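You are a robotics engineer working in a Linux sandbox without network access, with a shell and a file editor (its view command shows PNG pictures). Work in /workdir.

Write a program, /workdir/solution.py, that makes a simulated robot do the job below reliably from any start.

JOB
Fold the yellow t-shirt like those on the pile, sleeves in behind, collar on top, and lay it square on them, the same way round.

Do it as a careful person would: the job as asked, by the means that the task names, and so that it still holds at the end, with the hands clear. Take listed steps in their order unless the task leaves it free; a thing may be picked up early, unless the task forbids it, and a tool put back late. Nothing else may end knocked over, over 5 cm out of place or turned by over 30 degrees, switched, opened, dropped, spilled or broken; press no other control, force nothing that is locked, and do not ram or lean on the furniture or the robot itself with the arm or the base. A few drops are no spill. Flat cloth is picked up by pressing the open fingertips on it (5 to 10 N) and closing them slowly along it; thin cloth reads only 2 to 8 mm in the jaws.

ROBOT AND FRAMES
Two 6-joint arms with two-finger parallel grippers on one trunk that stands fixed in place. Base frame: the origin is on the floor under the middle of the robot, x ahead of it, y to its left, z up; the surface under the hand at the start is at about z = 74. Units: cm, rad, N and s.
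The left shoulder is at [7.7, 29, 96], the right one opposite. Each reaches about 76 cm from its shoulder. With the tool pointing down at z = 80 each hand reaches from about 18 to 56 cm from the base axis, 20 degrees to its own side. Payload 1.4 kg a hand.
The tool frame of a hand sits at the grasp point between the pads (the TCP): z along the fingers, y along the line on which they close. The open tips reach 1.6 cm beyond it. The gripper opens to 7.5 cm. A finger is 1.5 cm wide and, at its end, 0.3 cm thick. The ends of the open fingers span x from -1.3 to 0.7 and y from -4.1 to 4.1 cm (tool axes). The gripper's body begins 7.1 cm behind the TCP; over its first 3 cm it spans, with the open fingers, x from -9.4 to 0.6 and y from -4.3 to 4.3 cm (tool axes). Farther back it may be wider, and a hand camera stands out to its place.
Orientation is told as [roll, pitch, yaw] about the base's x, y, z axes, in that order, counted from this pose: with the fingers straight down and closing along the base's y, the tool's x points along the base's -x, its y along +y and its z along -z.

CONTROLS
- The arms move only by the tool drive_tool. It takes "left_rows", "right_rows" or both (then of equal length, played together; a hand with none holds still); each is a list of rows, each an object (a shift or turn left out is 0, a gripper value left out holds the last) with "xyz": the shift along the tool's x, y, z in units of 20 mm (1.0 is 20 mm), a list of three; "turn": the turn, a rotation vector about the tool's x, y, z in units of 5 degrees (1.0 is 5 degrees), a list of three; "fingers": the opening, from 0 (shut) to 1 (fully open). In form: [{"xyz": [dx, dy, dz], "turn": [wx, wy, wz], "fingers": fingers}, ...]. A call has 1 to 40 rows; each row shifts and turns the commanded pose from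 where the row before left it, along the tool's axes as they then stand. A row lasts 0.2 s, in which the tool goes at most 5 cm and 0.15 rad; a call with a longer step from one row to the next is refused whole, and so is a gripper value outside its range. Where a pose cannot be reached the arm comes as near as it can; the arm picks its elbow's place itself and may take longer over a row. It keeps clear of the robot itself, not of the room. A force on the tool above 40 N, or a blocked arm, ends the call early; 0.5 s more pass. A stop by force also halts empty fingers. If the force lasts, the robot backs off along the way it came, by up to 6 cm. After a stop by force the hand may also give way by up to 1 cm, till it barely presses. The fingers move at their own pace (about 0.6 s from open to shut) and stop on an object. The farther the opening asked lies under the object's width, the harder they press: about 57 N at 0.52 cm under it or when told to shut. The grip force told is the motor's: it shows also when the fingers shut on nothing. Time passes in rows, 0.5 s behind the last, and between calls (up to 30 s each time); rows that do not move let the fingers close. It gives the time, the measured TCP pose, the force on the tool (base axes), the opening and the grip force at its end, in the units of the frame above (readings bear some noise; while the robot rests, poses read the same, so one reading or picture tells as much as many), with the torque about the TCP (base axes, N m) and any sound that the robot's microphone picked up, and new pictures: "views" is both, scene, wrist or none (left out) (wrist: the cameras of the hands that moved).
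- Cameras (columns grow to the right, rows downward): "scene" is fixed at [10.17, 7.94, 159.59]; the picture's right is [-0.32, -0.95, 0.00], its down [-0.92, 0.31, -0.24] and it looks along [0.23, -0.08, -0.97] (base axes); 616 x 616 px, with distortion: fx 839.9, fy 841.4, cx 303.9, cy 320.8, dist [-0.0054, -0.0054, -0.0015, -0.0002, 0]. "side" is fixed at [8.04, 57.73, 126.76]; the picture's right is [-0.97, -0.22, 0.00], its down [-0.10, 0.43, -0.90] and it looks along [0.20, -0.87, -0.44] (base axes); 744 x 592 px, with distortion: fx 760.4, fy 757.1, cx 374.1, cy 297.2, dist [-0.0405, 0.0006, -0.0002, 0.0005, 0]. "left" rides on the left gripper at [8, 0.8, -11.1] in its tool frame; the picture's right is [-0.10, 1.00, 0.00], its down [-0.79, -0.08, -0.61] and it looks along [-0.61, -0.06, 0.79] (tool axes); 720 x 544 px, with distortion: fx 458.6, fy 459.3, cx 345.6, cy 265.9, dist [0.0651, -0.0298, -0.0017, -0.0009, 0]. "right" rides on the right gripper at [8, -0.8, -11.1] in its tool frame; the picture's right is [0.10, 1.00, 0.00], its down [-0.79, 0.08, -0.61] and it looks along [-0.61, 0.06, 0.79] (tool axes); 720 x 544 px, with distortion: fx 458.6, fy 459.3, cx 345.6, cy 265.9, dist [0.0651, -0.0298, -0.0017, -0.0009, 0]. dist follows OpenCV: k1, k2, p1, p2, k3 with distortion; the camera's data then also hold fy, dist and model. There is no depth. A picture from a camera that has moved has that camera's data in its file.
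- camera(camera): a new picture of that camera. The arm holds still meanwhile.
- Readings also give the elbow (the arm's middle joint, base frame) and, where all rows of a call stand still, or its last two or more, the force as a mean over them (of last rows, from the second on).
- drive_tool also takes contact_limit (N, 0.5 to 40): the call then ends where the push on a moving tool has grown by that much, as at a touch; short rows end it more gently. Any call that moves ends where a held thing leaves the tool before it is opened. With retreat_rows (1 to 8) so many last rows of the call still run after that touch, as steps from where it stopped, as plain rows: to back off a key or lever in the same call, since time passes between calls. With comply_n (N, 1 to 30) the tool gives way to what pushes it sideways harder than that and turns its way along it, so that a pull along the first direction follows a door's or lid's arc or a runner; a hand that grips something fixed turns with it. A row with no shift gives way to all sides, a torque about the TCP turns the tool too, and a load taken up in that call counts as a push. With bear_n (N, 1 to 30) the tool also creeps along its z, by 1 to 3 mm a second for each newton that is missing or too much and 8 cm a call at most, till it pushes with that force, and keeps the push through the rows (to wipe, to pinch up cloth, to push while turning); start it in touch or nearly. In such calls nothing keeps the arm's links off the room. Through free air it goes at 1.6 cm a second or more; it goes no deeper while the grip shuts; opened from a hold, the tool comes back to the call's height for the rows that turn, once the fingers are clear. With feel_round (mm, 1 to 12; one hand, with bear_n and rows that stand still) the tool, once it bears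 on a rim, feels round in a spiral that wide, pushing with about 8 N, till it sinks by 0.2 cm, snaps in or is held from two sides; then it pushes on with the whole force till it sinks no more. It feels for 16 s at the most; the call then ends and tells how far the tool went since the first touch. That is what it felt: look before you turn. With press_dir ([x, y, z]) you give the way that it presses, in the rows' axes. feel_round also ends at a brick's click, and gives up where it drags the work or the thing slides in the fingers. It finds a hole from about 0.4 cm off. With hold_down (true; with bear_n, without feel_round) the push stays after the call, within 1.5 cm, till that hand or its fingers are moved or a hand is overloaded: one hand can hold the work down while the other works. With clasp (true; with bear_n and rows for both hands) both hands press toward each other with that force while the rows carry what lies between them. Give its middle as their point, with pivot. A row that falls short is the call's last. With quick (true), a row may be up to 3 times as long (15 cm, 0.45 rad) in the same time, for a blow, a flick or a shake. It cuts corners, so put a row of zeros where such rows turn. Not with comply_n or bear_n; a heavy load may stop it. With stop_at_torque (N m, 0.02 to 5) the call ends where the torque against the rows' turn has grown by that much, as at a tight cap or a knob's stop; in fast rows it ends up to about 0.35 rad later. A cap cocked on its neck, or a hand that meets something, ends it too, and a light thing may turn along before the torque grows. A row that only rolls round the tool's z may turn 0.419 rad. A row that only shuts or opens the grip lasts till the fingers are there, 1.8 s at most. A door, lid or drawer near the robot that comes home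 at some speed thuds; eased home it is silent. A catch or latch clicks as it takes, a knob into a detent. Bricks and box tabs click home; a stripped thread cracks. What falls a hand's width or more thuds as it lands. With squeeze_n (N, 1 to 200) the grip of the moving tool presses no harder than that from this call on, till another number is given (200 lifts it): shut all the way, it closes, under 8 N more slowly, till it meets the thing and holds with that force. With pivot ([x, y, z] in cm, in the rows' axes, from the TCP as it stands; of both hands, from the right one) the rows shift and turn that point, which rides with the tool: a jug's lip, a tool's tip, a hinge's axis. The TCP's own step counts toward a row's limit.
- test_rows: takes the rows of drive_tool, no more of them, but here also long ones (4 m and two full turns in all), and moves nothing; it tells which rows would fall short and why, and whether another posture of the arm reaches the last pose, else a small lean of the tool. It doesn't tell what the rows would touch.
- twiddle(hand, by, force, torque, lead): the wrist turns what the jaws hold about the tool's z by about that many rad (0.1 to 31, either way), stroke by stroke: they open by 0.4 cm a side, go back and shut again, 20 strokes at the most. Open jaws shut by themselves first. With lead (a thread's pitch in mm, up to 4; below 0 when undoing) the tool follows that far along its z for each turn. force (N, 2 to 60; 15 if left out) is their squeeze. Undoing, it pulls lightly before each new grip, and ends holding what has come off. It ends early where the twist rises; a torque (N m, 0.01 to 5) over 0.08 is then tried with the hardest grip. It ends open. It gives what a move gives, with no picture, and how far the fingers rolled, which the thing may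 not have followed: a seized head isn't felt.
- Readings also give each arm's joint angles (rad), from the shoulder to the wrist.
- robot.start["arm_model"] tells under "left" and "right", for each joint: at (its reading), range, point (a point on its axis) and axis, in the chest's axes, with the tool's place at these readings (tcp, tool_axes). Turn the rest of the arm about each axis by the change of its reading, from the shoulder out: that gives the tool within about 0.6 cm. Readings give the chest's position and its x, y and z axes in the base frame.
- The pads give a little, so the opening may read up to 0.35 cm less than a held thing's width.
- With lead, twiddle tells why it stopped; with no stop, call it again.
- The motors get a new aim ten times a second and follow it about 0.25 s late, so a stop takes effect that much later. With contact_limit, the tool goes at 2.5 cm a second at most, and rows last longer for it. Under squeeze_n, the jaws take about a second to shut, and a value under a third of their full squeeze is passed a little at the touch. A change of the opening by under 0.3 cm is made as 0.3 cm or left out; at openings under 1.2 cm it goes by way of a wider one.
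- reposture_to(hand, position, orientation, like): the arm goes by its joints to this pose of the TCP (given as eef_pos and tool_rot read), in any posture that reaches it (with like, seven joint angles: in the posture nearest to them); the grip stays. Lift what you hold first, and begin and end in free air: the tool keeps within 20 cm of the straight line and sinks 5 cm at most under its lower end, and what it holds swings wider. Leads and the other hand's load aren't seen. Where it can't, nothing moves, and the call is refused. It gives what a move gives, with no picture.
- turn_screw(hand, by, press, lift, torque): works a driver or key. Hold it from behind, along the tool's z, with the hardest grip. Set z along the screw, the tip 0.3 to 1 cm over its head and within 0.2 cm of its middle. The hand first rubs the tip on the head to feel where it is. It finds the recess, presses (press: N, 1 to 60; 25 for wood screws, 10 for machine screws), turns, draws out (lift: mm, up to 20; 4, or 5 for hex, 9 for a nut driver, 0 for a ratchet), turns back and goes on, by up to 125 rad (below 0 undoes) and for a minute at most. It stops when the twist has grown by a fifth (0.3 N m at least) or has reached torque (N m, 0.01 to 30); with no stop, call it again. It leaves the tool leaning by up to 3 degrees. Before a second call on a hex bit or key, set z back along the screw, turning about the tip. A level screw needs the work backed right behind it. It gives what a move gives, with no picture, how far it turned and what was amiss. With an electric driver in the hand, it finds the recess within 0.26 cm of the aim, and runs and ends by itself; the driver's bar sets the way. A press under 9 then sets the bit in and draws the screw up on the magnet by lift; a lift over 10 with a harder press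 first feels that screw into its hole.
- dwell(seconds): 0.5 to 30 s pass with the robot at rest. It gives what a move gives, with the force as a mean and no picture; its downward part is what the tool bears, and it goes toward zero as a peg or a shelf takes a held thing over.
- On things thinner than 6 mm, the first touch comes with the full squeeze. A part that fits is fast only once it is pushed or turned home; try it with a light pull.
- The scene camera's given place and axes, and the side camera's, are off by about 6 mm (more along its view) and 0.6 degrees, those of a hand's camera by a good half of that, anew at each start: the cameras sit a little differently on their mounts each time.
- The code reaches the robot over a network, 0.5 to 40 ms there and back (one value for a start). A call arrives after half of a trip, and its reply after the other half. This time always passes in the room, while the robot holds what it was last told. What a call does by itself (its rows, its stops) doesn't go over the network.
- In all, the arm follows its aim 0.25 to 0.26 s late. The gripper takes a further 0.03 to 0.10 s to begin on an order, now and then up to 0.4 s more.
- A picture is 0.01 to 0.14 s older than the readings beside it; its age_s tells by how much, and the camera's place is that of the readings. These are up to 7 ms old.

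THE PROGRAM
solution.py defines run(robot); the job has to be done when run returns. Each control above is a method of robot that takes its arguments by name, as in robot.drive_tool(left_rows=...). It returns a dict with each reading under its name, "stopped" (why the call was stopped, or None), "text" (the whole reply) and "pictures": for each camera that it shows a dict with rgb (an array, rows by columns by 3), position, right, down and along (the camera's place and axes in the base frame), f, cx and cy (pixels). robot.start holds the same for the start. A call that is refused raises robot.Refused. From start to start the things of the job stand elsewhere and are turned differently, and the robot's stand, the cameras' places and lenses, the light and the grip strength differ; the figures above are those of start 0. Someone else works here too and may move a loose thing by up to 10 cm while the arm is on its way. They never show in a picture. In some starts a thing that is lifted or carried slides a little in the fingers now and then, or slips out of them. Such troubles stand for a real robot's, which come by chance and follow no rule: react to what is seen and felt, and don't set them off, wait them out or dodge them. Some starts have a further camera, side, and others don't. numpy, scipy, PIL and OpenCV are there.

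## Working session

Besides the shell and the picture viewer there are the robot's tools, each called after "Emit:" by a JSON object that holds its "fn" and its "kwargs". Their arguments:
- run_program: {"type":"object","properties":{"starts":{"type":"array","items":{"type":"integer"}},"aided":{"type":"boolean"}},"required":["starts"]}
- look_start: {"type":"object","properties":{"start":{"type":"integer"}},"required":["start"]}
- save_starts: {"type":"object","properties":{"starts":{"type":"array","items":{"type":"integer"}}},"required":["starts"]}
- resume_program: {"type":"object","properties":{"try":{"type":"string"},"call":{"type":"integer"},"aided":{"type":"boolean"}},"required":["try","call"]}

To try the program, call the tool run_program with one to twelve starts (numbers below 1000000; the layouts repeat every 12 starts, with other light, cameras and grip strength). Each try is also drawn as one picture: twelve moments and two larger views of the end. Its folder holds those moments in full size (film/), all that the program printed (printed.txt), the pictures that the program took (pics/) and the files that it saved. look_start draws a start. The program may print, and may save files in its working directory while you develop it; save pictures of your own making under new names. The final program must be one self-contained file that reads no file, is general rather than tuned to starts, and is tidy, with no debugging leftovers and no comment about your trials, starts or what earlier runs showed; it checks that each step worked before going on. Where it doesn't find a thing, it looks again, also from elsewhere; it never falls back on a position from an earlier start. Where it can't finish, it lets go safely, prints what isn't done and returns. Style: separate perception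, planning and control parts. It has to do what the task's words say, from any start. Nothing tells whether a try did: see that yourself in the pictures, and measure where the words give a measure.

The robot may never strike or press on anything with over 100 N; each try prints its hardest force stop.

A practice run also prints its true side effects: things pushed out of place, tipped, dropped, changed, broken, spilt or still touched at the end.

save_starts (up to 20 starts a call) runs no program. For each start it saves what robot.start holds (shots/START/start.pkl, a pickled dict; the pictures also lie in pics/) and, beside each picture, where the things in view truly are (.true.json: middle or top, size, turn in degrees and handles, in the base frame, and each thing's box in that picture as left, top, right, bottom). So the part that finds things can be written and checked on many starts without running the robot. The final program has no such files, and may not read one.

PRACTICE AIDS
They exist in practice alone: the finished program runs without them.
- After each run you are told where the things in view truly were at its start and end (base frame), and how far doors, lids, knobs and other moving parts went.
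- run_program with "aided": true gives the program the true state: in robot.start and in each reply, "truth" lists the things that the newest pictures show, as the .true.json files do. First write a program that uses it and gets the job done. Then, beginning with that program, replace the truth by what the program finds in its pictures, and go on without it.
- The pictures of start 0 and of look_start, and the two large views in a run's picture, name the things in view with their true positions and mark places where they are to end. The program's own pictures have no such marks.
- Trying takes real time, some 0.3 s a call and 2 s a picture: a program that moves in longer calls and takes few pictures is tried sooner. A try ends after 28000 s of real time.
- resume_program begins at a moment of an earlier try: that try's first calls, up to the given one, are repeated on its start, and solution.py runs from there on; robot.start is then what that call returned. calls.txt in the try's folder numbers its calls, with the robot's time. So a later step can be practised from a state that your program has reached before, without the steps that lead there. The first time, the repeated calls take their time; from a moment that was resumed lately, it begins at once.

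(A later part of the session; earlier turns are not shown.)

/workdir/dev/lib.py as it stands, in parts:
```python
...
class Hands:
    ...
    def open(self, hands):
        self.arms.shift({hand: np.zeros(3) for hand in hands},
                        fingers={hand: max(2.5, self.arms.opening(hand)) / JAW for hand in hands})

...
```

```bash
cd /workdir; cat src/e_tasks.py
```

```text
# ======================================================================================
# Planning: where to take the shirt
# ======================================================================================

STRIP_WIDTH = 16.2   # of the shirt with its sides folded in; it spreads a little as it is folded in half
NARROWEST_GAP = 9.6  # between two hands that pinch side by side
AWKWARD = 5.0        # pinches that cost more are not tried
CRAMPED = 14.0       # nor are lanes that cost more, if there is another way


def tip_pinch(top, toward):
    """A pinch of the cloth's farthest point that way."""
    tip = top.outline[(top.outline @ toward).argmax()]
    outward = unit(tip - top.points[length(top.points - tip) < 3.5].mean(0))
    return Pinch(tip - 3.2 * outward, outward, 4.2, 1.0, strictness=3.0)


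def edge_at(top, point, outward):
    """Where a line through point leaves the cloth; if it misses the cloth, the nearest point of the outline."""
    line = point + np.arange(-5, 5, 0.1)[:, None] * outward
    inside = top.grid.sample(top.depth, line) > 0
    return line[np.flatnonzero(inside)[-1]] if inside.any() else top.outline[length(top.outline - point).argmin()]


def corner_near(top, point, outward):
    """The point of the outline near that one which stands out farthest."""
    away = length(top.outline - point)
    near = away < max(5.0, away.min() + 1)
    return top.outline[near][(top.outline[near] @ outward - 0.15 * away[near]).argmax()]


@dataclass
class Spot:
    """A place to pinch on an edge or at a corner, in the frame of the shirt; the pinch takes in so deep a bite."""
    point: tuple
    outward: tuple
    find: callable = edge_at
    bite: float = 2.2
    strictness: float = 3.0

    def on(self, side):
        return replace(self, point=np.multiply(self.point, (1, side)), outward=unit(self.outward) * (1, side))

    def pair(self):
        return self.on(1), self.on(-1)

    @property
    def held(self):
        return self.point - self.bite * self.outward

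    def pinch(self, top, place, **options):
        """The pinch on the cloth as it is seen; place tells where points of the shirt lie on the table."""
        outward = unit(place(self.point - 0.5 * self.outward) - place(self.point - 1.5 * self.outward))
        edge = self.find(top, place(self.point), outward)
        return Pinch(edge - self.bite * outward, outward, self.bite + 1.3, strictness=self.strictness, **options)


SHOULDER = Spot((14.6, 12.5), (0.87, 0.49), strictness=2.0)
HEM_CORNER = Spot(Shirt.HEM, (-1, 1), corner_near, 2.8)
CUFF_CORNER = Spot(Shirt.CUFF, (0.16, 1), corner_near, 2.6)
SLEEVE = Spot((6.0, 21.0), (0, 1), edge_at, 2.2, 6.0)
HEM_FLAP = Spot((-18.0, 13.0), (-0.5, 1), corner_near, 3.0, 6.0)
STRIP_SHOULDER = Spot((16.9, 7.2), (0.9, 0.44), edge_at, 3.0, 6.0)
PACKET_SIDE = Spot((-7.0, 9.0), (0, 1), edge_at, 4.0, 6.0)


@dataclass
class Grasp:
    """Pinches (hand: Pinch) that are made together."""
    pinches: dict
    cost: float = 0.0

    @property
    def gap(self):
        return length(self.pinches["left"].place - self.pinches["right"].place) if len(self.pinches) > 1 else 0.0

    @property
    def frame(self):
        """From between the hands, headed so that the left one is on the left."""
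        places = [self.pinches[hand].place for hand in HANDS if hand in self.pinches]
        return Frame(np.mean(places, 0), wrap(heading(places[0] - places[-1]) - np.pi / 2))


def flip_twist(outward):
    """Cloth that lies behind the hands is turned over as it is laid ahead of them, so each pinch is mirrored.

    This is the turn that it takes, for a pinch that points that way from straight ahead."""
    return -1.2 * math.sin(2 * outward) * (math.cos(outward) > 0)


def cheapest(options):
    return min(options, key=lambda option: option.cost, default=Grasp({}, np.inf))


@dataclass
class Hang:
    """A way to hang the shirt by two spots, the left hand's first. The spots are told with the shirt face up."""
    name: str
    spots: tuple
    then: list           # the pairs of spots that are taken next
    detour: float        # the more lays have to follow it, the greater
    slack: float = 0.0   # so much cloth is left bunched at the hands, to keep the far end within reach
    drag: float = 1.0    # so far the cloth is drawn over the table, which smooths it
    stretch: float = 8.0  # the hands draw apart by so much at the most

    @property
    def width(self):
        return length(self.spots[0].held - self.spots[1].held)

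    def laid(self, points):
        """Where points of the shirt come to lie along the lane."""
        left, right = (spot.held for spot in self.spots)
        frame = Frame((left + right) / 2, heading(left - right) - np.pi / 2)
        return frame.to_local(points) * (np.sign(frame.to_local((0, 0))[0]), 1) - (self.slack, 0)

    def lay(self):
        cover = np.maximum(self.laid(Shirt.EDGE[::4]), (-2 if self.slack else -np.inf, -np.inf))
        depth = cover[:, 0].max()
        sequel = [[(*self.laid(spot.point - 0.5 * spot.outward), heading(self.laid(spot.point) - self.laid(spot.held)))
                   for spot in pair] for pair in self.then]
        path = np.array([(depth + self.drag, depth + 5), (depth + self.drag + 4, depth + 3), (3, 4), (0, 0)]) + (0, self.slack)
        path[-1] = 0, 1.2 + self.slack / 4
        return Lay(self.name, tuple(path), cover, [sequel], self.width + self.stretch)


# Hung by the shoulders with its front toward the robot, the shirt is laid face down, ready for folding.
# The other hangs lay it face up, so that its shoulders can be taken that way round.
SHOULDER_HANG = Hang("shoulders", SHOULDER.pair(),
                     [spot.pair() for spot in (SLEEVE, HEM_FLAP, STRIP_SHOULDER, PACKET_SIDE)], 0.0, drag=3.5, stretch=5.0)
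OTHER_HANGS = (Hang("hem", HEM_CORNER.pair(), [SHOULDER.pair()], 2.0, slack=7.0),
               Hang("side", (HEM_CORNER.on(-1), CUFF_CORNER.on(-1)), [SHOULDER.pair()], 2.0),
               Hang("side", (CUFF_CORNER.on(1), HEM_CORNER.on(1)), [SHOULDER.pair()], 2.0))

# The ends of the shirt's diagonals. Hung by one, each end in the hand of its own side, it is laid face up too.
DIAGONALS = (HEM_CORNER.on(1), CUFF_CORNER.on(-1)), (CUFF_CORNER.on(1), HEM_CORNER.on(-1))


class Grasps:
    """Chooses pinches and the hands that make them."""

    def __init__(self, planner):
        self.planner = planner
        self.failed = []         # hand and place of the pinches that came to nothing, as the shirt lies now

    def rated(self, pinches, end_turn=None, hanging=True):
        """With end_turn, the pair of hands will turn to that heading while they hold."""
        grasp = Grasp(pinches)
        if end_turn is not None:
            turn = grasp.frame.turn
            grasp.pinches = {hand: replace(pinch, twist=wrap(end_turn - turn) + hanging * flip_twist(heading(pinch.outward) - turn))
                             for hand, pinch in pinches.items()}
        failed = any(hand in pinches and length(pinches[hand].place - place) < 3 for hand, place in self.failed)
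        grasp.cost = self.planner.pinch_axes(grasp.pinches)[1] + AWKWARD * failed
        return grasp

    def either_hand(self, pinch):
        return cheapest([self.rated({hand: pinch}) for hand in HANDS])

    def either_way(self, pinches, end_turn=None):
        return cheapest([self.rated(dict(zip(HANDS, pinches[::order])), end_turn) for order in (1, -1)])

    def tip(self, top, away_from, hand_costs):
        """One hand at a point of the bundle that lies far from that place."""
        pinches = [tip_pinch(top, toward) for toward in direction(np.radians(np.arange(0, 360, 30)))]
        pinches.sort(key=lambda pinch: -length(pinch.place - away_from))
        options = []
        for pinch in pinches:
            shortfall = length(pinches[0].place - away_from) - length(pinch.place - away_from)
            for hand in HANDS:
                options.append(self.rated({hand: pinch}))
                options[-1].cost += hand_costs[hand] + 0.5 * shortfall
            if cheapest(options).cost < 2.0 + min(hand_costs.values()):
                break
        return cheapest(options)

    def corner(self, top, layout, spot, hand):
        """That hand at a corner of the shirt, if it lies open."""
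        spot = replace(spot.on(layout.face), bite=3.2)
        return self.rated({hand: spot.pinch(top, layout.place)}) if layout.exposed(spot.point) else Grasp({}, np.inf)

    def ends(self, top, axis):
        return self.either_way([tip_pinch(top, -axis), tip_pinch(top, axis)], 0.0)

    def strip_shoulders(self, top, strip):
        corner = np.maximum(strip.size / 2 - (1.8, 1.6), NARROWEST_GAP / 2 + 1.5)
        return self.either_way([spot.pinch(top, strip.to_table, height=0.6, scoop=0.08)
                                for spot in replace(STRIP_SHOULDER, point=corner).pair()])

    def packet_sides(self, top, packet, hem, end_turn):
        """Both sides of the packet, a little behind the collar. Where the upper half overhangs, the bite is deeper."""
        spots = replace(PACKET_SIDE, point=packet.size / 2 - (5.5, 0)).pair()
        edges = np.array([edge_at(top, packet.to_table(spot.point), spot.outward[1] * left_of(packet.axis)) for spot in spots])
        overhang = hem.to_local(edges)[:, 1] * (1, -1) - hem.width / 2
        bites = PACKET_SIDE.bite + np.clip(overhang, 0, 2)
        bites -= max(0.0, bites.sum() + NARROWEST_GAP - length(edges[0] - edges[1])) / 2
        log("  overhang", overhang, "bites", bites)  # DEV
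        return self.rated({hand: replace(spot, bite=bite).pinch(top, packet.to_table, height=1.0, scoop=0.25)
                           for hand, spot, bite in zip(HANDS, spots, bites)}, end_turn, hanging=False)

    def apex(self, top, axis):
        """The corner that hung lowest between two hands, and the nearer end of the edge that they held."""
        apex = tip_pinch(top, axis)
        options = [self.either_way([apex, tip_pinch(top, side * left_of(axis) - 0.4 * axis)], 0.0) for side in (1, -1)]
        return min(options, key=lambda grasp: grasp.cost + 0.4 * abs(grasp.gap - 24))

    def for_hang(self, top, hang, known):
        """The grasp for that hang, if its spots lie open and within reach; known is a layout or a yoke."""
        spots = [spot.on(known.face) for spot in hang.spots] if known else []
        if not spots or not all(known.exposed(spot.point) for spot in spots):
            return None
        grasp = self.rated({hand: spot.pinch(top, known.place).onto(top) for hand, spot in zip(HANDS, spots)}, 0.0)
        log("  option", hang.name, round(grasp.cost, 1), round(np.degrees(grasp.frame.turn)), round(grasp.gap / hang.width, 2))  # DEV
        return grasp if grasp.cost < AWKWARD and abs(grasp.frame.turn) < 2.1 and 0.72 < grasp.gap / hang.width < 1.25 else None


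# ======================================================================================
# Planning: where to lay the shirt
# ======================================================================================

@dataclass
class Lay:
    """A way to lay hanging cloth down along a lane, drawing it toward the lane's origin."""
    name: str
    path: tuple          # of the hands: so far ahead, so high
    cover: np.ndarray    # points round where the cloth comes to lie
    sequels: list        # what may follow, each as pairs of pinches (so far ahead, so far left, closing along that heading)
    widest: float = 0.0  # so far the hands may draw apart
    turns: tuple = tuple(range(-30, 31, 5))

    def shortened(self, part):
        return replace(self, path=tuple(np.multiply(point, part) for point in self.path[:-2]) + self.path[-2:])


def mirrored(*half):
    return resample(np.vstack([half, np.multiply(half[::-1], (1, -1))]), 28)


BY_ONE_TIP = Lay("tip", ((44, 46), (3, 4), (0, 1.5)), mirrored((-3, 10), (42, 10)),
                 [[((-1, 0, 0), (39, 0, 0))], [((39, 0, 0), (-1, 0, 0))]], turns=tuple(range(-90, 91, 10)))
BY_CORNER = {hand: replace(BY_ONE_TIP, name="corner", turns=-SIDE[hand] * np.arange(50, 91, 10)) for hand in HANDS}
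BY_BOTH_ENDS = Lay("ends", ((30, 36), (34, 29), (3, 4), (0, 1.2)), mirrored((-3, 26), (10, 25), (28, 17)),
                   [[((24, 12, 0.6), (24, -12, -0.6)), ((-2, 22, -1.2), (-2, -22, 1.2))]], 50.0)
BY_APEX = Lay("apex", ((38, 43), (42, 40), (3, 4), (0, 1.2)), mirrored((-3, 18), (22, 20), (38, 13)),
              [[((31, 12, 0.6), (31, -12, -0.6))]], 50.0)


class Sites:
    """Finds places where the shirt lies on bare table and the hands reach what they take next."""

    RADII = np.arange(12.0, 92.0, 2.0)
    CLOSINGS = np.radians(np.arange(0, 180, 15))
    HEIGHTS = np.arange(1.0, 54.0, 4.0)

    def __init__(self, planner):
        self.planner, self.room = planner, planner.room
        arm = planner.arms["left"]
        places = arm.base[:2] + self.RADII[:, None] * [1, 0]

        def least(tips, axes, cost, reserve=3.3):
            return (cost + 5 * planner.strain("left", *arm.solve(tips[..., None, :], axes), reserve)).min(-1)

        self.pinch_costs = np.array([least(above(places, 0.5), *planner.pinch_postures("left", Pinch(places[0], outward, 0)))
                                     for outward in direction(self.CLOSINGS)])
        leans = np.radians(np.arange(-30, 95, 5))
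        axes = tool_axes(0 * leans, leans[:, None] * [1, 0])
        self.carry_costs = np.array([least(above(places, height), axes, 0.15 * leans ** 2, 4.5 if height < 6 else 2.3)
                                     for height in self.HEIGHTS])

    def reach_cost(self, hand, places, height=0.5, closing=None):
        """The cost of having a hand there, or of a pinch there that closes along that heading."""
        arm = self.planner.arms[hand]
        if closing is None:
            table, row = self.carry_costs, np.full(places.shape[:-1], np.abs(self.HEIGHTS - height).argmin())
        else:
            table, row = self.pinch_costs, np.round((closing - arm.bearing(places)) / self.CLOSINGS[1]) % len(self.CLOSINGS)
        column = np.interp(arm.distance(places), self.RADII, np.arange(len(self.RADII)))
        return (ndimage.map_coordinates(table, [row, column], order=1) + 2 * np.maximum(NEAREST + 1 - places[..., 0], 0)
                + 0.7 * np.maximum(26 - self.planner.arms[OTHER[hand]].distance(places), 0)
                + 1.5 * np.maximum(4.5 - self.room.off_walls(places), 0)
                + 1.5 * np.maximum(3.5 - self.room.clearance(places), 0) * (height < 3)
                + 1.5 * np.maximum(5.5 - self.room.off_pile(above(places, height)), 0))

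    def crowding_cost(self, places):
        """Grows as one hand comes near the line along which the other arm reaches out."""
        aside = np.inf
        for hand in HANDS:
            ray, line = direction(self.planner.arms[hand].bearing(places[hand])), places[OTHER[hand]] - places[hand]
            across, beyond = -SIDE[hand] * (line * left_of(ray)).sum(-1), (line * ray).sum(-1)
            aside = np.minimum(aside, across + np.maximum(beyond, 0) / 2)
        return np.interp(aside, (-20, 2, 8, 18, 24), (20, 6, 1.8, 0.4, 0))

    def pair_cost(self, lanes, pair):
        """The cost of the left and the right hand's pinches in each lane."""
        places = {hand: lanes.to_table([pinch])[:, 0] for hand, pinch in zip(HANDS, pair)}
        return self.crowding_cost(places) + sum(self.reach_cost(hand, places[hand], closing=lanes.turn[:, 0] + pinch[2])
                                                for hand, pinch in zip(HANDS, pair))

    def cover_cost(self, lanes, cover):
        points = lanes.to_table(np.vstack([cover, (cover[::2] + cover.mean(0)) / 2]))
        return (0.07 * np.maximum(2.0 - self.room.clearance(points), 0) ** 2
                + 0.5 * np.maximum(3.0 - self.room.off_pile(above(points, 0)), 0) ** 2).sum(-1)

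    def path_cost(self, lanes, lay, hands, gap):
        cost = 0.0
        for ahead, height in lay.path[:-2] + lay.path[-1:]:
            places = {hand: lanes.to_table([(ahead, SIDE[hand] * gap / 2)])[:, 0] for hand in hands}
            cost += sum(self.reach_cost(hand, places[hand], height) for hand in hands)
            if len(hands) > 1:
                cost += 0.5 * self.crowding_cost(places)
        return cost

    def lane(self, lay, hands, gap):
        """The best lane for that lay, and its cost."""
        origins = Grid((24, -30), (52, 50), 1.5).points().reshape(-1, 1, 2)
        lanes = Frame(np.tile(origins, (len(lay.turns), 1, 1)), np.repeat(np.radians(lay.turns), len(origins))[:, None])
        sequel = np.min([sum(self.pair_cost(lanes, pair) for pair in pairs) for pairs in lay.sequels], 0)
        cost = self.cover_cost(lanes, lay.cover) + 0.3 * lanes.turn[:, 0] ** 2 + sequel
        cost += np.minimum(self.path_cost(lanes, lay, hands, gap), self.path_cost(lanes, lay.shortened(0.85), hands, gap) + 6)
        best = cost.argmin()
        self.parts = self.cover_cost(lanes, lay.cover)[best], sequel[best]  # DEV
        return Frame(lanes.origin[best, 0], lanes.turn[best, 0]), cost[best]


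# ======================================================================================
# Planning: the folds
# ======================================================================================

@dataclass
class Flap:
    """A part of the shirt's side that one hand folds in, so that the fold lies line from the shirt's middle."""
    spot: Spot
    line: float

    @property
    def side(self):
        return np.sign(self.spot.point[1])

    def pinch(self, top, body):
        """The hand turns while it holds: the pinch goes over into its mirror image."""
        pinch = self.spot.pinch(top, body.to_table)
        return replace(pinch, twist=2 * wrap(body.turn + self.side * np.pi / 2 - heading(pinch.outward)))

    def stations(self, body, pinch):
        """The way of the hand: where its tips go, and how far it has turned there."""
        ahead, aside = body.to_local(pinch.place)
        return [(above(body.to_table((along, self.side * across)), height), turned * pinch.twist)
                for along, across, height, turned in self.arch(ahead, abs(aside))]


class SleeveFlap(Flap):
    DRIFT = 1.8          # so far the hand goes toward the collar, which makes the side below the sleeve follow

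    def arch(self, ahead, aside):
        bunched = np.clip(0.8 + 0.4 * (Shirt.CUFF[1] - abs(self.spot.point[1])), 0.8, 2.4)
        across = max(2 * (aside - self.line) - 1.0 + bunched, 3.0)
        peak = 2.6 + 0.3 * across
        return [(ahead + self.DRIFT * part, aside - across * part, height, part)
                for part, height in ((0.17, 0.55 * peak), (0.5, peak), (0.87, 0.65 * peak + 0.3), (1, 2.1))]


class HemFlap(Flap):
    ALONG = -16.6        # where the pinched corner belongs
    OVERSHOOT = 3.0      # a narrow flap turns over only if it is first taken so much too far

    def arch(self, ahead, aside):
        cloth = math.hypot(ahead - self.ALONG, aside)
        end = min(2 * (self.line + 0.9) - cloth, cloth - 2.0)
        return [(ahead + 0.3 * (self.ALONG - ahead), aside - 1, 3.3, 0.1), (self.ALONG, (cloth + end) / 2 - 1.2, 5.5, 0.5),
                (self.ALONG, end - self.OVERSHOOT, 5.0, 1), (self.ALONG, end - 0.8 * self.OVERSHOOT, 3.5, 1),
                (self.ALONG, end, 2.1, 1)]


def flap_due(top, body):
    """The flap to fold next: first the sleeves, then a corner of the hem that has not followed them.

    The second side makes up for the width that the first one has left."""
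    outline = body.to_local(top.outline)

    def outermost(side, near, far):
        part = outline[(near < outline[:, 0]) & (outline[:, 0] < far)]
        if not len(part):
            raise Trouble("the shirt has shifted")
        return part[side * part[:, 1] > (side * part[:, 1]).max() - 0.4].mean(0)

    def line(side, near, far):
        other = abs(outermost(-side, near, far)[1])
        return STRIP_WIDTH / 2 + (np.clip(0.8 * (STRIP_WIDTH / 2 - other), -1.0, 0.8) if other < 11.5 else 0.0)

    for side in (1, -1):
        cuff = outermost(side, 1, 15)
        if abs(cuff[1]) > 12.5:
            return SleeveFlap(replace(SLEEVE.on(side), point=cuff), line(side, -2, 10))
    hem = {side: abs(outermost(side, -20, -7)[1]) for side in (1, -1)}
    side = max(hem, key=hem.get)
    if hem[side] < 12.6 and sum(hem.values()) < STRIP_WIDTH + 3.0:
        return None
    spot, lower = HEM_FLAP.on(side), outline[outline[:, 0] < -7]
    return HemFlap(replace(spot, point=lower[(lower @ spot.outward).argmax()]), line(side, -20, -7))


# Paths of two hands along a lane: so far ahead, so high, and a third figure for the hands' attitude.

HEM_DRAW = 6.7       # about so far the hem follows as the shoulders are lifted
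OVERHANG = 2.0       # so far the collar is taken beyond the hem
SETTLING = 0.9       # so far the upper half settles to the left, the side that was folded in last


def lifting_path(draw):
    """Lifts the shoulders of the strip, and draws it so much nearer."""
    return (0, 4, 0.0), (-1, 9, 0.1), (-2.5 - draw, 13, 0.2)


def halving_path(end):
    """Takes the lifted shoulders over, to end so far ahead; the third figure is how far they have turned over."""
    return (end - 19, 14, 0.4), (end - 12, 14.5, 0.5), (end - 6, 11.5, 0.7), (end - 2, 6.5, 0.9), (end, 2.8, 1.0)


def raising_path(height):
    """Peels a packet off the table; the third figure pitches the fingers along with it."""
    return (0, 6, 0.2), (-2, 11, 0.5), (-5, height, 0.8)


def lowering_path(drop, base):
    """Sets a packet's fold, which hangs so far under the hands, on its base; then lays the packet forward, taut."""
    arc = [(drop * math.cos(angle) - back, base + 0.5 + (drop - 1) * math.sin(angle), pitch)
           for angle, back, pitch in ((np.pi / 2, 1.5, 0.8), (1.2, 1.5, 0.7), (0.85, 1.2, 0.5))]
    return [*arc, (0.88 * drop - 0.7, base + 7, 0.3), (drop, base + 2.5, 0.0)]
```

```bash
cd /workdir; cat src/g_skills.py src/c3_pile.py; cat tools/build.py
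```

```text
# ======================================================================================
# Control: looking
# ======================================================================================

class Eyes:
    """Moves the cameras to where they can see, and hands their views to perception."""

    AREA = Grid((8, -62), (92, 76), 0.15)
    STEEP = (0.0, -0.3, 0.0)
    FILL_POSTURES = (STEEP, (1.2, -0.1, 0.25), (-1.2, -0.1, -0.25), STEEP)
    STACK_POSTURES = FILL_POSTURES[:3] + ((0.6, 0.35, 0.0), (-0.6, 0.35, 0.0))
    SCAN = (((36, -36), (-0.5, -0.2, 0)), ((58, -12), (0, 0, 0)), ((36, 38), (0.5, -0.2, 0)), ((58, 24), (0, 0, 0)))
    CALIBRATION_POSTURES = ((-1.4, 0.0, 0.3, 42), (-0.7, 0.5, -0.3, 28), (0.0, -0.2, 0.0, 42),
                            (0.7, 0.5, 0.3, 28), (1.4, 0.0, -0.3, 42))

    def __init__(self, arms, room):
        self.arms, self.room, self.planner = arms, room, arms.planner

    def rise(self, hand):
        tip = self.arms.told[hand][0]
        return Goal(np.r_[tip[:2], max(tip[2], TABLE_Z + TRAVEL)], fingers=1.0)

    def park(self, hands=HANDS):
        """Takes hands aside, out of the scene camera's and each other's way."""
        goals = {hand: Goal(np.array([28.0, 44 * SIDE[hand], TABLE_Z + 26]), yaw=-0.6 * SIDE[hand]) for hand in hands}
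        goals = {hand: [self.rise(hand), goal] for hand, goal in goals.items()
                 if length(goal.tip - self.arms.told[hand][0]) > 2}
        try:
            if goals:
                self.arms.move(goals)
        except NoWay:
            for hand in sorted(goals, key=lambda hand: -SIDE[hand] * self.arms.tip(hand)[1]):
                try:
                    self.arms.move({hand: goals[hand]})
                except NoWay:
                    self.arms.go_home(hand)
                    self.arms.move({hand: goals[hand][-1]})

    def look(self, hand, target, distance=40.0, posture=STEEP):
        self.park([OTHER[hand]])
        goal = self.planner.viewpoint(hand, target, distance, posture, self.arms.told[OTHER[hand]])
        self.arms.move({hand: [self.rise(hand), goal]})
        self.arms.settle([hand])
        return self.arms.view(hand)

    def nearer_hand(self, point):
        return min(HANDS, key=lambda hand: self.planner.arms[hand].distance(point))

    def look_around(self, targets):
        """Views of targets (place, height, distance, posture) that can be had; they add to the map of the room."""
        views = []
        for place, height, distance, posture in targets:
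            try:
                views.append(self.look(self.nearer_hand(place), above(place, height), distance, posture))
            except Trouble:
                log("  skipped a view")  # DEV
                continue
            self.room.add(views[-1])
        self.room.update()
        return views

    def scan_table(self):
        return self.look_around((place, 0, 48, posture) for place, posture in self.SCAN)

    def survey(self, height=0.6):
        """The whole shirt from above."""
        self.park()
        top = TopView(self.AREA, height).add(self.arms.view("scene"))
        if self.AREA.area(top.shirt_mask()) < 20:
            for view in self.scan_table():
                top.add(view)
        for posture in self.FILL_POSTURES:
            spots = top.blind_spots()
            if not spots:
                break
            view = self.look(self.nearer_hand(spots[0]), above(spots[0], 0), posture=posture)
            shift, agreement = top.offset(view, spots[0], 14, 3.0)
            log("  fill", spots[0], shift, round(agreement, 2))  # DEV
            if agreement > 0.2:
                view.position = view.position + np.r_[shift, 0]
            top.add(view)
        top.finish()
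        dump(self.arms, top)  # DEV
        return top

    def survey_stack(self, colour, near):
        """The top shirt of the pile from above."""
        views = []
        for posture in self.STACK_POSTURES:
            if len(views) < 3:
                views += self.look_around([(near, 5, 48, posture)])
        if len(views) < 2:
            raise Trouble("there is no view of the pile")
        top = top_of_stack(views, colour, near)
        for posture in self.FILL_POSTURES[:2]:
            for view in self.look_around((spot, top.height, 42, posture) for spot in top.blind_spots()[:1]):
                top.add(view).finish()
        dump(self.arms, top)  # DEV
        return top

    def calibrate(self, centre):
        """Views the shirt from many sides, to learn the cameras' and the joints' errors and the table's extent."""
        self.park()
        views = [self.arms.view("scene")]
        for hand in HANDS:
            for *posture, distance in self.CALIBRATION_POSTURES:
                try:
                    views.append(self.look(hand, above(centre, 2), distance, posture))
                except Trouble:
                    log("  skipped a view")  # DEV
                    continue
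        used = self.arms.calibration.fit(views, centre)
        log("  used", "".join(name[0] for name in used), {k: np.r_[np.degrees(e[:6]), e[6:9]] if len(e) > 6 else np.r_[np.degrees(e[:3]), e[3:]] for k, e in self.arms.calibration.errors.items()})  # DEV
        self.arms.recalibrate()
        self.room.seen[:] = False
        for view in views:
            self.room.add(view)
        self.room.update()
        return views


# ======================================================================================
# Control: handling cloth
# ======================================================================================

@dataclass
class Hold:
    """How a hand stood as it took hold, against the grasp's frame."""
    ahead: float
    yaw: float
    lean: np.ndarray
    outward: float


class Hands:
    """Takes, carries and lays cloth."""

    HOVER = 4.5
    EMPTY = 0.06         # jaws that read less hold nothing
    FIRM = 0.14          # a hold that reads less would slip

    def __init__(self, arms, eyes):
        self.arms, self.eyes, self.planner = arms, eyes, arms.planner
        self.held = {}       # a Hold for each hand that holds cloth
        self.gap = 0.0       # between the hands
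        self.tried = {}      # the pinches last asked for

    def aim(self, top, pinches):
        """Brings the hands over their pinches; returns the pinches as close views correct them."""
        axes, cost = self.planner.pinch_axes(pinches)
        log("  pinch", {h: (p.place, np.degrees(wrap(yaw_and_lean(axes[h])[0] - heading(p.outward) + np.pi / 2) % np.pi + np.pi / 2).round() % 180 - 90, np.degrees(yaw_and_lean(axes[h])[1]).round()) for h, p in pinches.items()}, round(cost, 2))  # DEV
        mark([p.place for p in pinches.values()])  # DEV
        self.eyes.park([hand for hand in HANDS if hand not in pinches])
        self.arms.move_freely({hand: [self.eyes.rise(hand), Goal(above(pinch.middle, pinch.floor + TRAVEL), fingers=pinch.opening / JAW),
                                      Goal(above(pinch.middle, pinch.height + self.HOVER), axes[hand])]
                               for hand, pinch in pinches.items()})
        self.arms.settle(pinches)
        corrected = {}
        for hand, pinch in pinches.items():
            view = self.arms.view(hand)
            shift, agreement = top.offset(view, pinch.place, 8, 2.5)
            steepness = unit(view.position - above(pinch.place, 0))[2]
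            log("  close", hand, shift, round(agreement, 2))  # DEV
            corrected[hand] = replace(pinch, place=pinch.place - shift * steepness ** 3 * np.clip(4 * agreement - 0.8, 0, 1))
        return corrected

    def pinch(self, hand, pinch, patience=4):
        """From just above the cloth: presses the open fingertips on it and closes them along it."""
        closing = unit(self.arms.told[hand][1][:2, 1])
        sweep = -closing * np.sign(closing @ pinch.outward) * pinch.opening / 2
        skid = 1.5 * self.arms.told[hand][1][:2, 2]       # of leaning fingers, as they are pressed down
        self.arms.shift({hand: above(pinch.place - sweep - skid, pinch.height + 2.2) - self.arms.tip(hand)}, speed=0.8,
                        fingers={hand: pinch.opening / JAW})
        tip, axes = self.arms.told[hand]
        creep = np.interp(self.planner.arms[hand].distance(tip), (28, 40), (0.17, 0.32))      # in a row; less near the shoulder
        wait = [(tip, axes, None)] * min(34, math.ceil(patience + (tip[2] - TABLE_Z - pinch.floor) / creep))
        sinking = math.sin(pinch.scoop) * pinch.opening / 2 + 0.1       # keeps the outer finger down as it closes
        shut = [(tip + np.r_[sweep, -sinking] * part, axes, pinch.opening / JAW * (1 - part)) for part in np.linspace(0.2, 1, 5)]
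        self.arms.play({hand: wait + shut}, bear_n=6.0, press_dir=(axes.T @ -UP).tolist())

    def take(self, top, grasp, frame=None, tension=0.0, firm=FIRM):
        """Makes the grasp's pinches; one that takes too little is made again, deeper.

        From then on the hands move with the frame, which is the grasp's own if none is given, and tension farther apart."""
        frame, self.tried = frame or grasp.frame, grasp.pinches
        if grasp.cost > 3 * AWKWARD:
            raise Trouble("no hold on the shirt is within reach")
        for hand, pinch in self.aim(top, grasp.pinches).items():
            yaw, lean = yaw_and_lean(self.arms.told[hand][1])
            self.held[hand] = Hold(frame.to_local(grasp.pinches[hand].place)[0], yaw - frame.turn,
                                   frame.to_local(frame.origin + lean), heading(pinch.outward) - frame.turn)
            for attempt in range(3):
                deeper = replace(pinch, place=pinch.place - 0.7 * attempt * pinch.outward,
                                 opening=min(pinch.opening + 0.9 * attempt, JAW))
                self.pinch(hand, deeper, 4 + 3 * attempt)
                if self.arms.opening(hand) >= (firm if attempt < 2 else self.FIRM):
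                    break
                log("  weak", hand, self.arms.opening(hand))  # DEV
                self.open([hand])
                self.arms.shift({hand: 2.5 * UP})
            else:
                self.release()
                raise Missed("a pinch took no hold")
        self.gap = np.ptp([frame.to_local(pinch.place)[1] for pinch in grasp.pinches.values()]) + tension
        log("  HELD", [self.arms.opening(hand) for hand in self.held], round(self.gap, 1))  # DEV

    def move(self, goals, speed):
        self.arms.move(goals, speed)
        if min(self.arms.opening(hand) for hand in self.held) < self.EMPTY:
            raise Trouble("the shirt slipped out of the fingers")

    def goal(self, hand, lane, ahead, height):
        """Two hands go side by side across the lane, and turn with it."""
        return Goal(above(lane.to_table((ahead, SIDE[hand] * self.gap / 2)), height),
                    yaw=self.held[hand].yaw + lane.turn if len(self.held) > 1 else None)

    def carry(self, stations, speed):
        """Takes hanging cloth through stations (lane, so far ahead, so high)."""
        self.move({hand: [self.goal(hand, *station) for station in stations] for hand in self.held}, speed)

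    def fold_along(self, lane, path):
        """As the held edge turns over, each hand's yaw goes over into its mirror image, so the corners stay flat."""
        def goal(hand, ahead, height, turned):
            plain = self.goal(hand, lane, ahead + self.held[hand].ahead * (1 - 2 * turned), height)
            return replace(plain, yaw=plain.yaw - turned * wrap(2 * self.held[hand].yaw + np.pi),
                           lean=-0.15 * lane.axis if turned > 0.6 else None)
        self.move({hand: [goal(hand, *point) for point in path] for hand in HANDS}, 2.5)

    def bear(self, stations, speed):
        """Takes a packet through stations (lane, so far ahead, so high, pitch); the hands keep their lean besides."""
        def goal(hand, lane, ahead, height, pitch):
            return replace(self.goal(hand, lane, ahead, height),
                           lean=lane.to_table(self.held[hand].lean + (pitch, 0)) - lane.origin)
        self.move({hand: [goal(hand, *station) for station in stations] for hand in HANDS}, speed)

    def stretch(self, widest):
        """Draws the hands apart till the cloth holds them back, then gives a little."""
        while True:
            line = self.arms.told["left"][0] - self.arms.told["right"][0]
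            shifts = {hand: 0.6 * SIDE[hand] * unit(line) for hand in HANDS}
            if length(line) > widest or length(line) - length(self.arms.tip("left") - self.arms.tip("right")) > 0.9 \
                    or any(self.planner.violation(hand, tip + shifts[hand], axes, 0.3) > 0.3
                           for hand, (tip, axes) in self.arms.told.items()):
                break
            self.arms.shift(shifts)
        log("  GAP", round(self.gap, 1), round(length(line), 1))  # DEV
        self.gap = length(line) - 1.2

    def carry_along(self, lay, stations, speed):
        """Carries the cloth through the stations of a lay, which is shortened where it is out of reach."""
        for part in (1.0, 0.9):
            with suppress(NoWay):
                return self.carry(stations(lay.shortened(part).path), speed)
            log("  SHORTER", part)  # DEV
        return self.carry(stations(lay.shortened(0.8).path), speed)

    def lift(self, lay, start, lane):
        """Lifts the held cloth from the frame start to the far end of the lane; two hands pull it taut there."""
        def stations(path):
            far_end = Frame(lane.to_table((path[0][0], 0)), lane.turn)
            return [(start.toward(far_end, part), 0, max(rise * path[0][1], lifted * (1 - part ** 2)))
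                    for part, rise in ((0, 0.15), (0.25, 0.55), (0.6, 0.9), (1, 1))]

        lifted = min(self.arms.told[hand][0][2] for hand in self.held) - TABLE_Z
        for hold in self.held.values():
            hold.yaw += flip_twist(hold.outward)
        self.carry_along(lay, stations, 3.5)
        if len(self.held) > 1:
            self.stretch(lay.widest)

    def lay(self, lay, lane):
        """Lays the hanging cloth along the lane and lets go."""
        self.carry_along(lay, lambda path: [(lane, *point) for point in path], 3.0)
        self.release(away_from=lane.to_table(lay.cover.mean(0)))

    def turn_over(self, stations, outward):
        """Takes one hand through stations (tip, turn) with the fingers pointing outward, and lets go."""
        (hand,) = self.held
        yaw = yaw_and_lean(self.arms.told[hand][1])[0]
        self.move({hand: [Goal(tip, yaw=yaw + turn, lean=0.6 * outward) for tip, turn in stations]}, 2.0)
        self.release(away_from=self.arms.told[hand][0][:2] + outward, sweep=3.2)

    def open(self, hands):
        self.arms.shift({hand: np.zeros(3) for hand in hands},
                        fingers={hand: max(2.5, self.arms.opening(hand)) / JAW for hand in hands})

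    def retreat(self, hand, away_from, sweep):
        """Goals that take open fingers so far away from that place, though not toward the pile, and then up."""
        tip, axes = self.arms.told[hand]
        end = tip + 0.4 * UP
        if away_from is not None:
            end[:2] += sweep * unit(tip[:2] - away_from)
            end[0] = max(end[0], min(tip[0], NEAREST))
            if self.planner.room.off_pile(end) < min(4.0, self.planner.room.off_pile(tip)):
                end = tip + 0.4 * UP
        yaw, lean = yaw_and_lean(axes)
        return [Goal(end, yaw=yaw, lean=lean), Goal(end + 6 * UP, yaw=yaw)]

    def release(self, hands=HANDS, away_from=None, sweep=3.5):
        """Lets go. The open fingers then sweep outward where they can, which smooths the pinched edge."""
        hands = [hand for hand in hands if self.held.pop(hand, None) is not None]
        if not hands:
            return None
        self.open(hands)
        for sweeping in (hands, hands[:1], hands[1:]):
            with suppress(NoWay):
                return self.arms.move({hand: self.retreat(hand, away_from, sweep * (hand in sweeping)) for hand in hands}, 1.5)
        return self.arms.shift({hand: 6 * UP for hand in hands})


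# ======================================================================================
# Perception: folded shirts
# ======================================================================================

ROUNDING = 1.0       # the shirts of the pile measure so much less than their size, as their edges are round


@dataclass
class Packet(Frame):
    """The rectangle round a folded shirt, headed from its middle to its collar; height is that of its outline."""
    size: np.ndarray
    height: float
    filled: float = 1.0      # the share of the rectangle that the cloth covers
    stray: float = 0.0       # how far cloth sticks out of it

    @classmethod
    def around(cls, top, turn):
        """The tightest rectangle round the cloth, headed about that way."""
        def box(angle):
            frame = Frame(top.centre, angle)
            edge = frame.to_local(top.edge)
            low, high = np.percentile(edge, [3, 97], axis=0)
            return cls(frame.to_table((low + high) / 2), angle, high - low, top.height,
                       top.area / np.prod(high - low), np.maximum(edge - high, low - edge).max())
        return max(map(box, turn + np.radians(np.arange(-45, 45))), key=lambda packet: packet.filled)

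    def corners(self, margin=0.0):
        return self.to_table((self.size / 2 + margin) * np.array([(1, 1), (1, -1), (-1, -1), (-1, 1)]))


@dataclass
class Hem(Frame):
    """The end of the strip that is left when the sides are folded in: its middle, headed outward, and its width."""
    width: float

    def seen_in(self, view):
        """Corrects this guess by those of the edges that the view shows against bare table."""
        grid = Grid.around(self.origin, 18, 0.15)
        classes = view.from_above(grid, 0.6)[0]

        def edge(frame, starts, toward, guess):
            steps = guess + np.arange(-6, 7, 0.15)
            lines = grid.read(classes, frame.to_table(np.array(starts)[:, None] + np.outer(steps, toward)))
            ends = (lines[:, :-5] == YELLOW) & (lines[:, 1:-4] != YELLOW) & (lines[:, 5:] == TABLE)
            found = [steps[1:-4][end][-1] for end in ends if end.any()]
            return np.median(found) if len(found) > 1 else guess

        end = edge(self, [(0, aside) for aside in range(-5, 6)], (1, 0), 0.0)
        left, right = (edge(self, [(end - back, 0) for back in range(3, 8)], (0, side), self.width / 2) for side in (1, -1))
        return Hem(self.to_table((end, (left - right) / 2)), self.turn, left + right)


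def find_patch(views, colour, height, allowed):
    """Roughly where most views show that colour, among the allowed cells of the room; None where they do not."""
    grid, votes = Room.GRID, 0
    for view in views:
        steep = unit(view.position - above(grid.points(), height))[..., 2] > 0.4
        votes = votes + (ndimage.binary_opening(view.from_above(grid, height)[0] == colour) & steep & allowed)
    patch = largest_part(votes > 0.25 * votes.max())
    return grid.place(np.argwhere(patch).mean(0)) if grid.area(patch) > 30 else None


def top_of_stack(views, colour, near):
    """The top view of a folded shirt at an unknown height: that at which views from several sides agree."""
    coarse = Grid.around(near, 22, 0.3)

    def discord(height):
        classes = np.array([view.from_above(coarse, height)[0] for view in views])
        cloth, bare = (classes == colour).any(0), ((classes != colour) & (classes > UNKNOWN)).any(0)
        return (cloth & bare).sum() / (cloth.sum() + 1)

    heights = np.arange(1.0, 14.0, 0.5)
    top = TopView(Grid.around(near, 24, 0.15), heights[np.argmin([discord(height) for height in heights])], colour)
    for view in views:
        top.add(view)
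    return top.finish()


def uncovered(top):
    """How far the pile's top shirt shows beside the shirt that lies on it."""
    return -top.depth[ndimage.binary_opening(top.classes == RED, iterations=3)].min(initial=0.0)


def collar_evidence(top, packet):
    """How much darker than the rest the seams make the place where that packet would have its collar."""
    local = packet.to_local(top.points)
    inner = top.grid.read(top.depth, top.points) > 1.0
    neck = length(local - [packet.size[0] / 2 - 1, 0]) < 5.5
    seams = np.minimum(top.grid.read(top.pattern, top.points), 0) ** 2
    return seams[inner & neck].mean() / (seams[inner & ~neck].mean() + 1e-6)


def pile_in(top):
    """The pile's top shirt, headed to its collar."""
    square = Packet.around(top, 0.0)
    return max((Packet.around(top, square.turn + quarter * np.pi / 2) for quarter in range(4)),
               key=lambda packet: collar_evidence(top, packet))
"""build.py dev [exp.py | python text] | lib | final"""
import sys,glob,re,os
src=''.join(open(f).read() for f in sorted(glob.glob('/workdir/src/*.py')))
if sys.argv[1]=='final':
    src=''.join(l for l in src.splitlines(True) if not l.rstrip().endswith('# DEV'))
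    open('/workdir/solution.py','w').write(src)
else:
    src="import sys; sys.path.insert(0,'/workdir/dev')\nfrom devtools import *\n"+src
    open('/workdir/dev/lib.py','w').write(src)
    src+='''
_run=run
def run(robot):
    import traceback
    try: _run(robot)
    except Exception: log(traceback.format_exc()[-900:]); print('EXC')
    log('END cpu',round(time.process_time()),'real',round(time.time()-T0))
'''
    for a in sys.argv[2:]: src+='\n'+(open(a).read() if os.path.exists(a) else a)+'\n'
    if sys.argv[1]=='dev': open('/workdir/solution.py','w').write(src)
```

```bash
cd /workdir; grep -h -E "FINAL|PACKET|PILE" runs/106_start*/printed.txt runs/107_start*/printed.txt | cut -c1-260 | head -90; python3 tools/judge.py 107; python3 tools/judge.py 106
```

```text
74 # 16 corners [[-10.1, -9.0], [6.6, -11.2], [7.1, 7.1], [-7.9, 7.3]] ctr [-2.2 -2.5] neck [ 6.3 -8.2] top 4.6 open 0.26 hem [[7.2, 6.0], [5.5, -6.5]] | size [17.5 18.2] h8.0 fill 0.87 stray 0.5 [-1.  -1.4] -1.0 edges 1.7 [ 0.3 -3.7]
75 # 19 corners [[-8.7, -9.9], [9.4, -8.6], [9.2, 8.3], [-8.4, 8.4]] ctr [ 0.  -0.8] neck [9.9 0.2] top 3.4 open 0.3 hem [[7.2, 5.9], [5.9, -6.3]] | size [19.2 18.7] h8.0 fill 0.92 stray 0.2 [ 0.4 -0.7] 2.0 edges 1.5 [1.5 0.6]
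77 # 24 corners [[-10.3, -4.7], [8.0, -8.4], [8.3, 7.6], [-8.0, 9.3]] ctr [-1.7  1.1] neck [ 8.4 -0.6] top 5.1 open 0.27 hem [[5.7, 2.0], [-3.6, 6.5]] | size [21. 18.] h8.5 fill 0.82 stray 0.5 [1.  0.5] -11.0 edges 3.8 [ 0.2 -0.1]
81 # 17 corners [[-7.7, -8.1], [9.2, -7.8], [7.7, 10.0], [-8.4, 8.4]] ctr [-0.1  0.9] neck [8.9 1.6] top 4.2 open 0.28 hem [[6.1, 6.7], [6.5, -9.2]] | size [19.4 19. ] h8.5 fill 0.85 stray 0.9 [0.4 0.4] 4.0 edges 1.6 [0.2 0.8]
82 # 16 corners [[-7.1, -9.5], [9.4, -7.7], [6.9, 9.8], [-10.6, 7.0]] ctr [-0.8 -0.2] neck [8.4 3.2] top 5.0 open 0.29 hem [[6.3, 7.1], [4.7, -7.5]] | size [17.4 18.5] h9.0 fill 0.89 stray 0.4 [-1.2 -0.3] 4.0 edges 2.3 [1.5 0.9]
83 # 17 corners [[-8.4, -8.3], [8.6, -5.9], [6.5, 11.4], [-10.0, 8.8]] ctr [-1.   1.7] neck [8.1 4. ] top 4.2 open 0.29 hem [[6.3, 7.1], [6.6, -3.9]] | size [19.  18.7] h7.5 fill 0.93 stray 0.5 [-0.1  1.1] 10.0 edges 2.9 [0.3 0. ]
83 # 28 corners [[-7.5, -9.5], [10.2, -6.9], [8.5, 8.2], [-9.9, 5.2]] ctr [-0.9 -0.7] neck [9.4 1.1] top 4.5 open 0.28 hem [[4.8, 10.1], [4.7, -5.6]] | size [19.  18.7] h8.0 fill 0.86 stray 0.3 [-0.1 -0.5] 12.0 edges 2.6 [ 1.6 -0.2]
94 # 15 corners [[-6.5, -9.7], [10.2, -8.2], [8.8, 8.7], [-8.9, 8.0]] ctr [ 0.2 -0. ] neck [9.5 1.9] top 4.7 open 0.29 hem [[7.7, 5.2], [2.3, -9.4]] | size [17.7 18.3] h8.5 fill 0.91 stray 0.7 [ 0.4 -0.7] 3.0 edges 1.5 [0.9 1.1]
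119 # 17 corners [[-5.8, -8.8], [8.8, -6.9], [6.8, 10.1], [-9.4, 6.8]] ctr [-0.3  0.6] neck [8.1 5.2] top 3.9 open 0.25 hem [[7.1, 8.0], [6.0, -7.0]] | size [18.3 17.9] h7.5 fill 0.86 stray 0.7 [0.8 0.2] 12.0 edges 3.0 [-0.1  1. ]
60 # 17 corners [[-10.6, -7.0], [8.4, -8.5], [8.7, 5.3], [-8.9, 8.3]] ctr [-1.3 -0.3] neck [ 7.8 -3.4] top 3.9 open 0.27 hem [[6.1, 3.5], [4.3, -4.4]] | size [19.4 16.1] h8.0 fill 0.90 stray 0.3 [-0.4  0. ] -3.0 edges 1.4 [ 1.7 -1.2]
61 # 15 corners [[-7.1, -9.5], [5.8, -9.6], [7.6, 11.1], [-9.9, 9.2]] ctr [-0.8  0.7] neck [9.1 4.2] top 4.8 open 0.3 hem [[8.3, 9.0], [6.5, -8.7]] | size [19.1 20.3] h8.0 fill 0.90 stray 0.7 [-0.3  0.8] 3.0 edges 2.5 [-0.8  2.7]
61 # 30 corners [[-7.3, -9.9], [8.9, -6.4], [7.7, 9.2], [-10.3, 8.2]] ctr [-0.8  0.4] neck [8.9 2.7] top 3.9 open 0.29 hem [[6.3, 7.5], [5.3, -4.2]] | size [18.7 19.4] h8.5 fill 0.91 stray 0.2 [-0.1  0.5] 4.0 edges 1.7 [0.3 1.4]
64 # 28 corners [[-7.6, -10.4], [9.9, -6.0], [7.7, 8.5], [-10.5, 5.2]] ctr [-1.  -0.4] neck [8.3 1.7] top 4.2 open 0.28 hem [[3.5, 9.2], [7.7, -7.3]] | size [19.2 17.6] h8.5 fill 0.90 stray 0.4 [-0.3 -0.4] 8.0 edges 2.2 [1.3 0.6]
65 # 32 corners [[-8.1, -9.4], [8.8, -8.7], [8.3, 7.1], [-7.3, 8.8]] ctr [-0.3 -0.1] neck [ 8.7 -0.7] top 4.7 open 0.29 hem [[6.6, 5.4], [4.3, -3.0]] | size [18.6 20.7] h8.0 fill 0.89 stray 0.5 [ 0.9 -0. ] 2.0 edges 1.4 [ 0.4 -1.7]
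66 # 14 corners [[-9.0, -8.5], [9.3, -6.9], [9.0, 10.4], [-8.3, 9.3]] ctr [-0.3  0.8] neck [9.7 2.9] top 3.9 open 0.3 hem [[6.5, 8.9], [4.2, -2.9]] | size [19.2 18. ] h8.5 fill 0.91 stray 0.4 [-0.1  0.9] 5.0 edges 1.8 [1.6 0.5]
67 # 16 corners [[-10.0, -7.4], [8.8, -6.6], [6.9, 7.6], [-9.3, 7.5]] ctr [-1.7  0.1] neck [ 7.5 -0.5] top 4.4 open 0.26 hem [[5.3, 2.8], [4.5, -6.6]] | size [18.4 16.6] h8.5 fill 0.88 stray 0.6 [-0.8 -0.3] -3.0 edges 1.6 [ 0.9 -0.9]
68 # 16 corners [[-7.8, -10.1], [9.1, -9.1], [7.8, 9.3], [-9.1, 9.1]] ctr [-0.2 -0.7] neck [ 9.1 -0.7] top 4.1 open 0.3 hem [[6.6, 4.2], [6.5, -6.3]] | size [18.9 19.3] h8.0 fill 0.92 stray 0.3 [0.2 0. ] 4.0 edges 1.4 [0.6 0. ]
69 # 17 corners [[-12.7, -3.7], [8.8, -8.4], [7.9, 9.4], [-10.0, 10.2]] ctr [-2.8  1.1] neck [8.9 1.2] top 3.9 open 0.32 hem [[3.3, 4.2], [-5.0, 1.6]] | size [21.8 18.2] h8.0 fill 0.88 stray 0.5 [-0.6  1. ] -7.0 edges 3.4 [1.1 0.8]
```

```bash
cd /workdir; cat tools/brief.py | head -30; ls runs/107_start83; ls dev | head -50; ls runs | tail -5
```

```text
"""brief.py run [starts]: one line per start"""
import sys,glob,re
dirs=sorted(glob.glob(f'/workdir/runs/{sys.argv[1]}_start*'),key=lambda d:int(d.split('start')[-1]))
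if len(sys.argv)>2: dirs=[d for d in dirs if d.split('start')[-1] in sys.argv[2:]]
for d in dirs:
    o=d.split('/')[-1][4:].replace('start','')+': '; t=0
    for l in open(d+'/log.txt'):
        l=l.strip()
        if l.startswith('STEP'): t=l.split()[3]; c=l.split()[5]
        if l.startswith('LAY '):
            k={'one':'A','tip':'A','corner':'K','apex':'D','ends':'B','side':'C','hem':'H','shoulders':'S'}[l.split()[1]]
            o+=k
            if k=='S': o+=f'@{c}'
        if l.startswith('weak'): o+='~'
        if l.startswith('FLAT'): o+=f"[{re.search(r'misfit (.{4})',l)[1]}@{c}]"
        if l.startswith('FLAP'): o+='f'
        if l.startswith('HALVE'): o+=f' half@{c}'
        if l.startswith('PACKET'): o+=f' P@{c}'
        if l.startswith('FINAL'): o+=' '+re.sub(r'FINAL \S+','FIN',l)
        if l.startswith('TROUBLE'): o+=' !'+l[8:48]+'! '
        if l.startswith('GO HOME'): o+=' HOME '
        if l.startswith('SHORTER'): o+='<'
        if 'leant' in l: o+=' LEANT '
        if l.startswith('Traceback') or 'Error' in l: o+=' EXC '+l[:80]
        if l.startswith('END '): o+=f' |t{t} '+l[4:]
    print(re.sub(r'( ![^!]*! )(\1)+',r'\1...',o)[:int(__import__('os').environ.get('L',420))])
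calls.txt
cmd.jsonl
film
film.png
log.txt
pics
printed.txt
solution.py
state0000.pkl
state0084.pkl
state0104.pkl
state0120.pkl
state0148.pkl
state0168.pkl
state0195.pkl
state0228.pkl
state0252.pkl
state0275.pkl
state0289.pkl
state0303.pkl
state0317.pkl
state0337.pkl
state0370.pkl
state0407.pkl
state0423.pkl
state0451.pkl
state0473.pkl
state0496.pkl
state0510.pkl
state0524.pkl
state0538.pkl
state0566.pkl
state0599.pkl
top01.pkl
top02.pkl
top03.pkl
top04.pkl
top05.pkl
top06.pkl
top07.pkl
top08.pkl
top09.pkl
top10.pkl
top11.pkl
top12.pkl
top13.pkl
top14.pkl
top15.pkl
top16.pkl
top17.pkl
top18.pkl
top19.pkl
top20.pkl
top21.pkl
top22.pkl
top23.pkl
top24.pkl
top25.pkl
top26.pkl
top27.pkl
top28.pkl
__pycache__
ba.py
ba2.py
ba3.py
cal2.py
cal3.py
cal4.py
cal5.py
cal6.py
cam.py
carry.py
chk.py
col.npz
cstats.py
ctl.py
dbg1.py
devtools.py
err0.pkl
err1.pkl
err2.pkl
err3.pkl
err4.pkl
err5.pkl
err6.pkl
err7.pkl
err8.pkl
err9.pkl
fake.py
fit_test.py
fitcol.py
fitcol2.py
fitcol3.py
kin.py
lanepic.py
lanes.py
lib.py
loadtop.py
ltest.py
maps.py
match.py
models
otest.py
reach.py
replay.py
shifts.py
site.py
site2.py
sites.py
t.py
t1.py
107_start81
107_start82
107_start83
107_start94
107_start95
```

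```bash
cd /workdir; python3 - <<'E'
import glob,re
for d in sorted(glob.glob('runs/10[4567]_start*')):
    L=[l.strip() for l in open(d+'/log.txt')]
    for i,l in enumerate(L):
        if l.startswith('FINAL'):
            j=max(k for k in range(i) if L[k].startswith('PACKET'))
            pin=[x for x in L[j:i] if x.startswith('pinch')]
            held=[x for x in L[j:i] if x.startswith('HELD')]
            pile=[x for x in L[:j] if x.startswith('PILE')][-1]
            print(d[5:], '|', pile[:40],'|', L[j][:120]); print('     ',pin[0][:170], held[0]); print('     ',l[:170])
E
```

```text
Traceback (most recent call last):
  File "<stdin>", line 9, in <module>
IndexError: list index out of range
```

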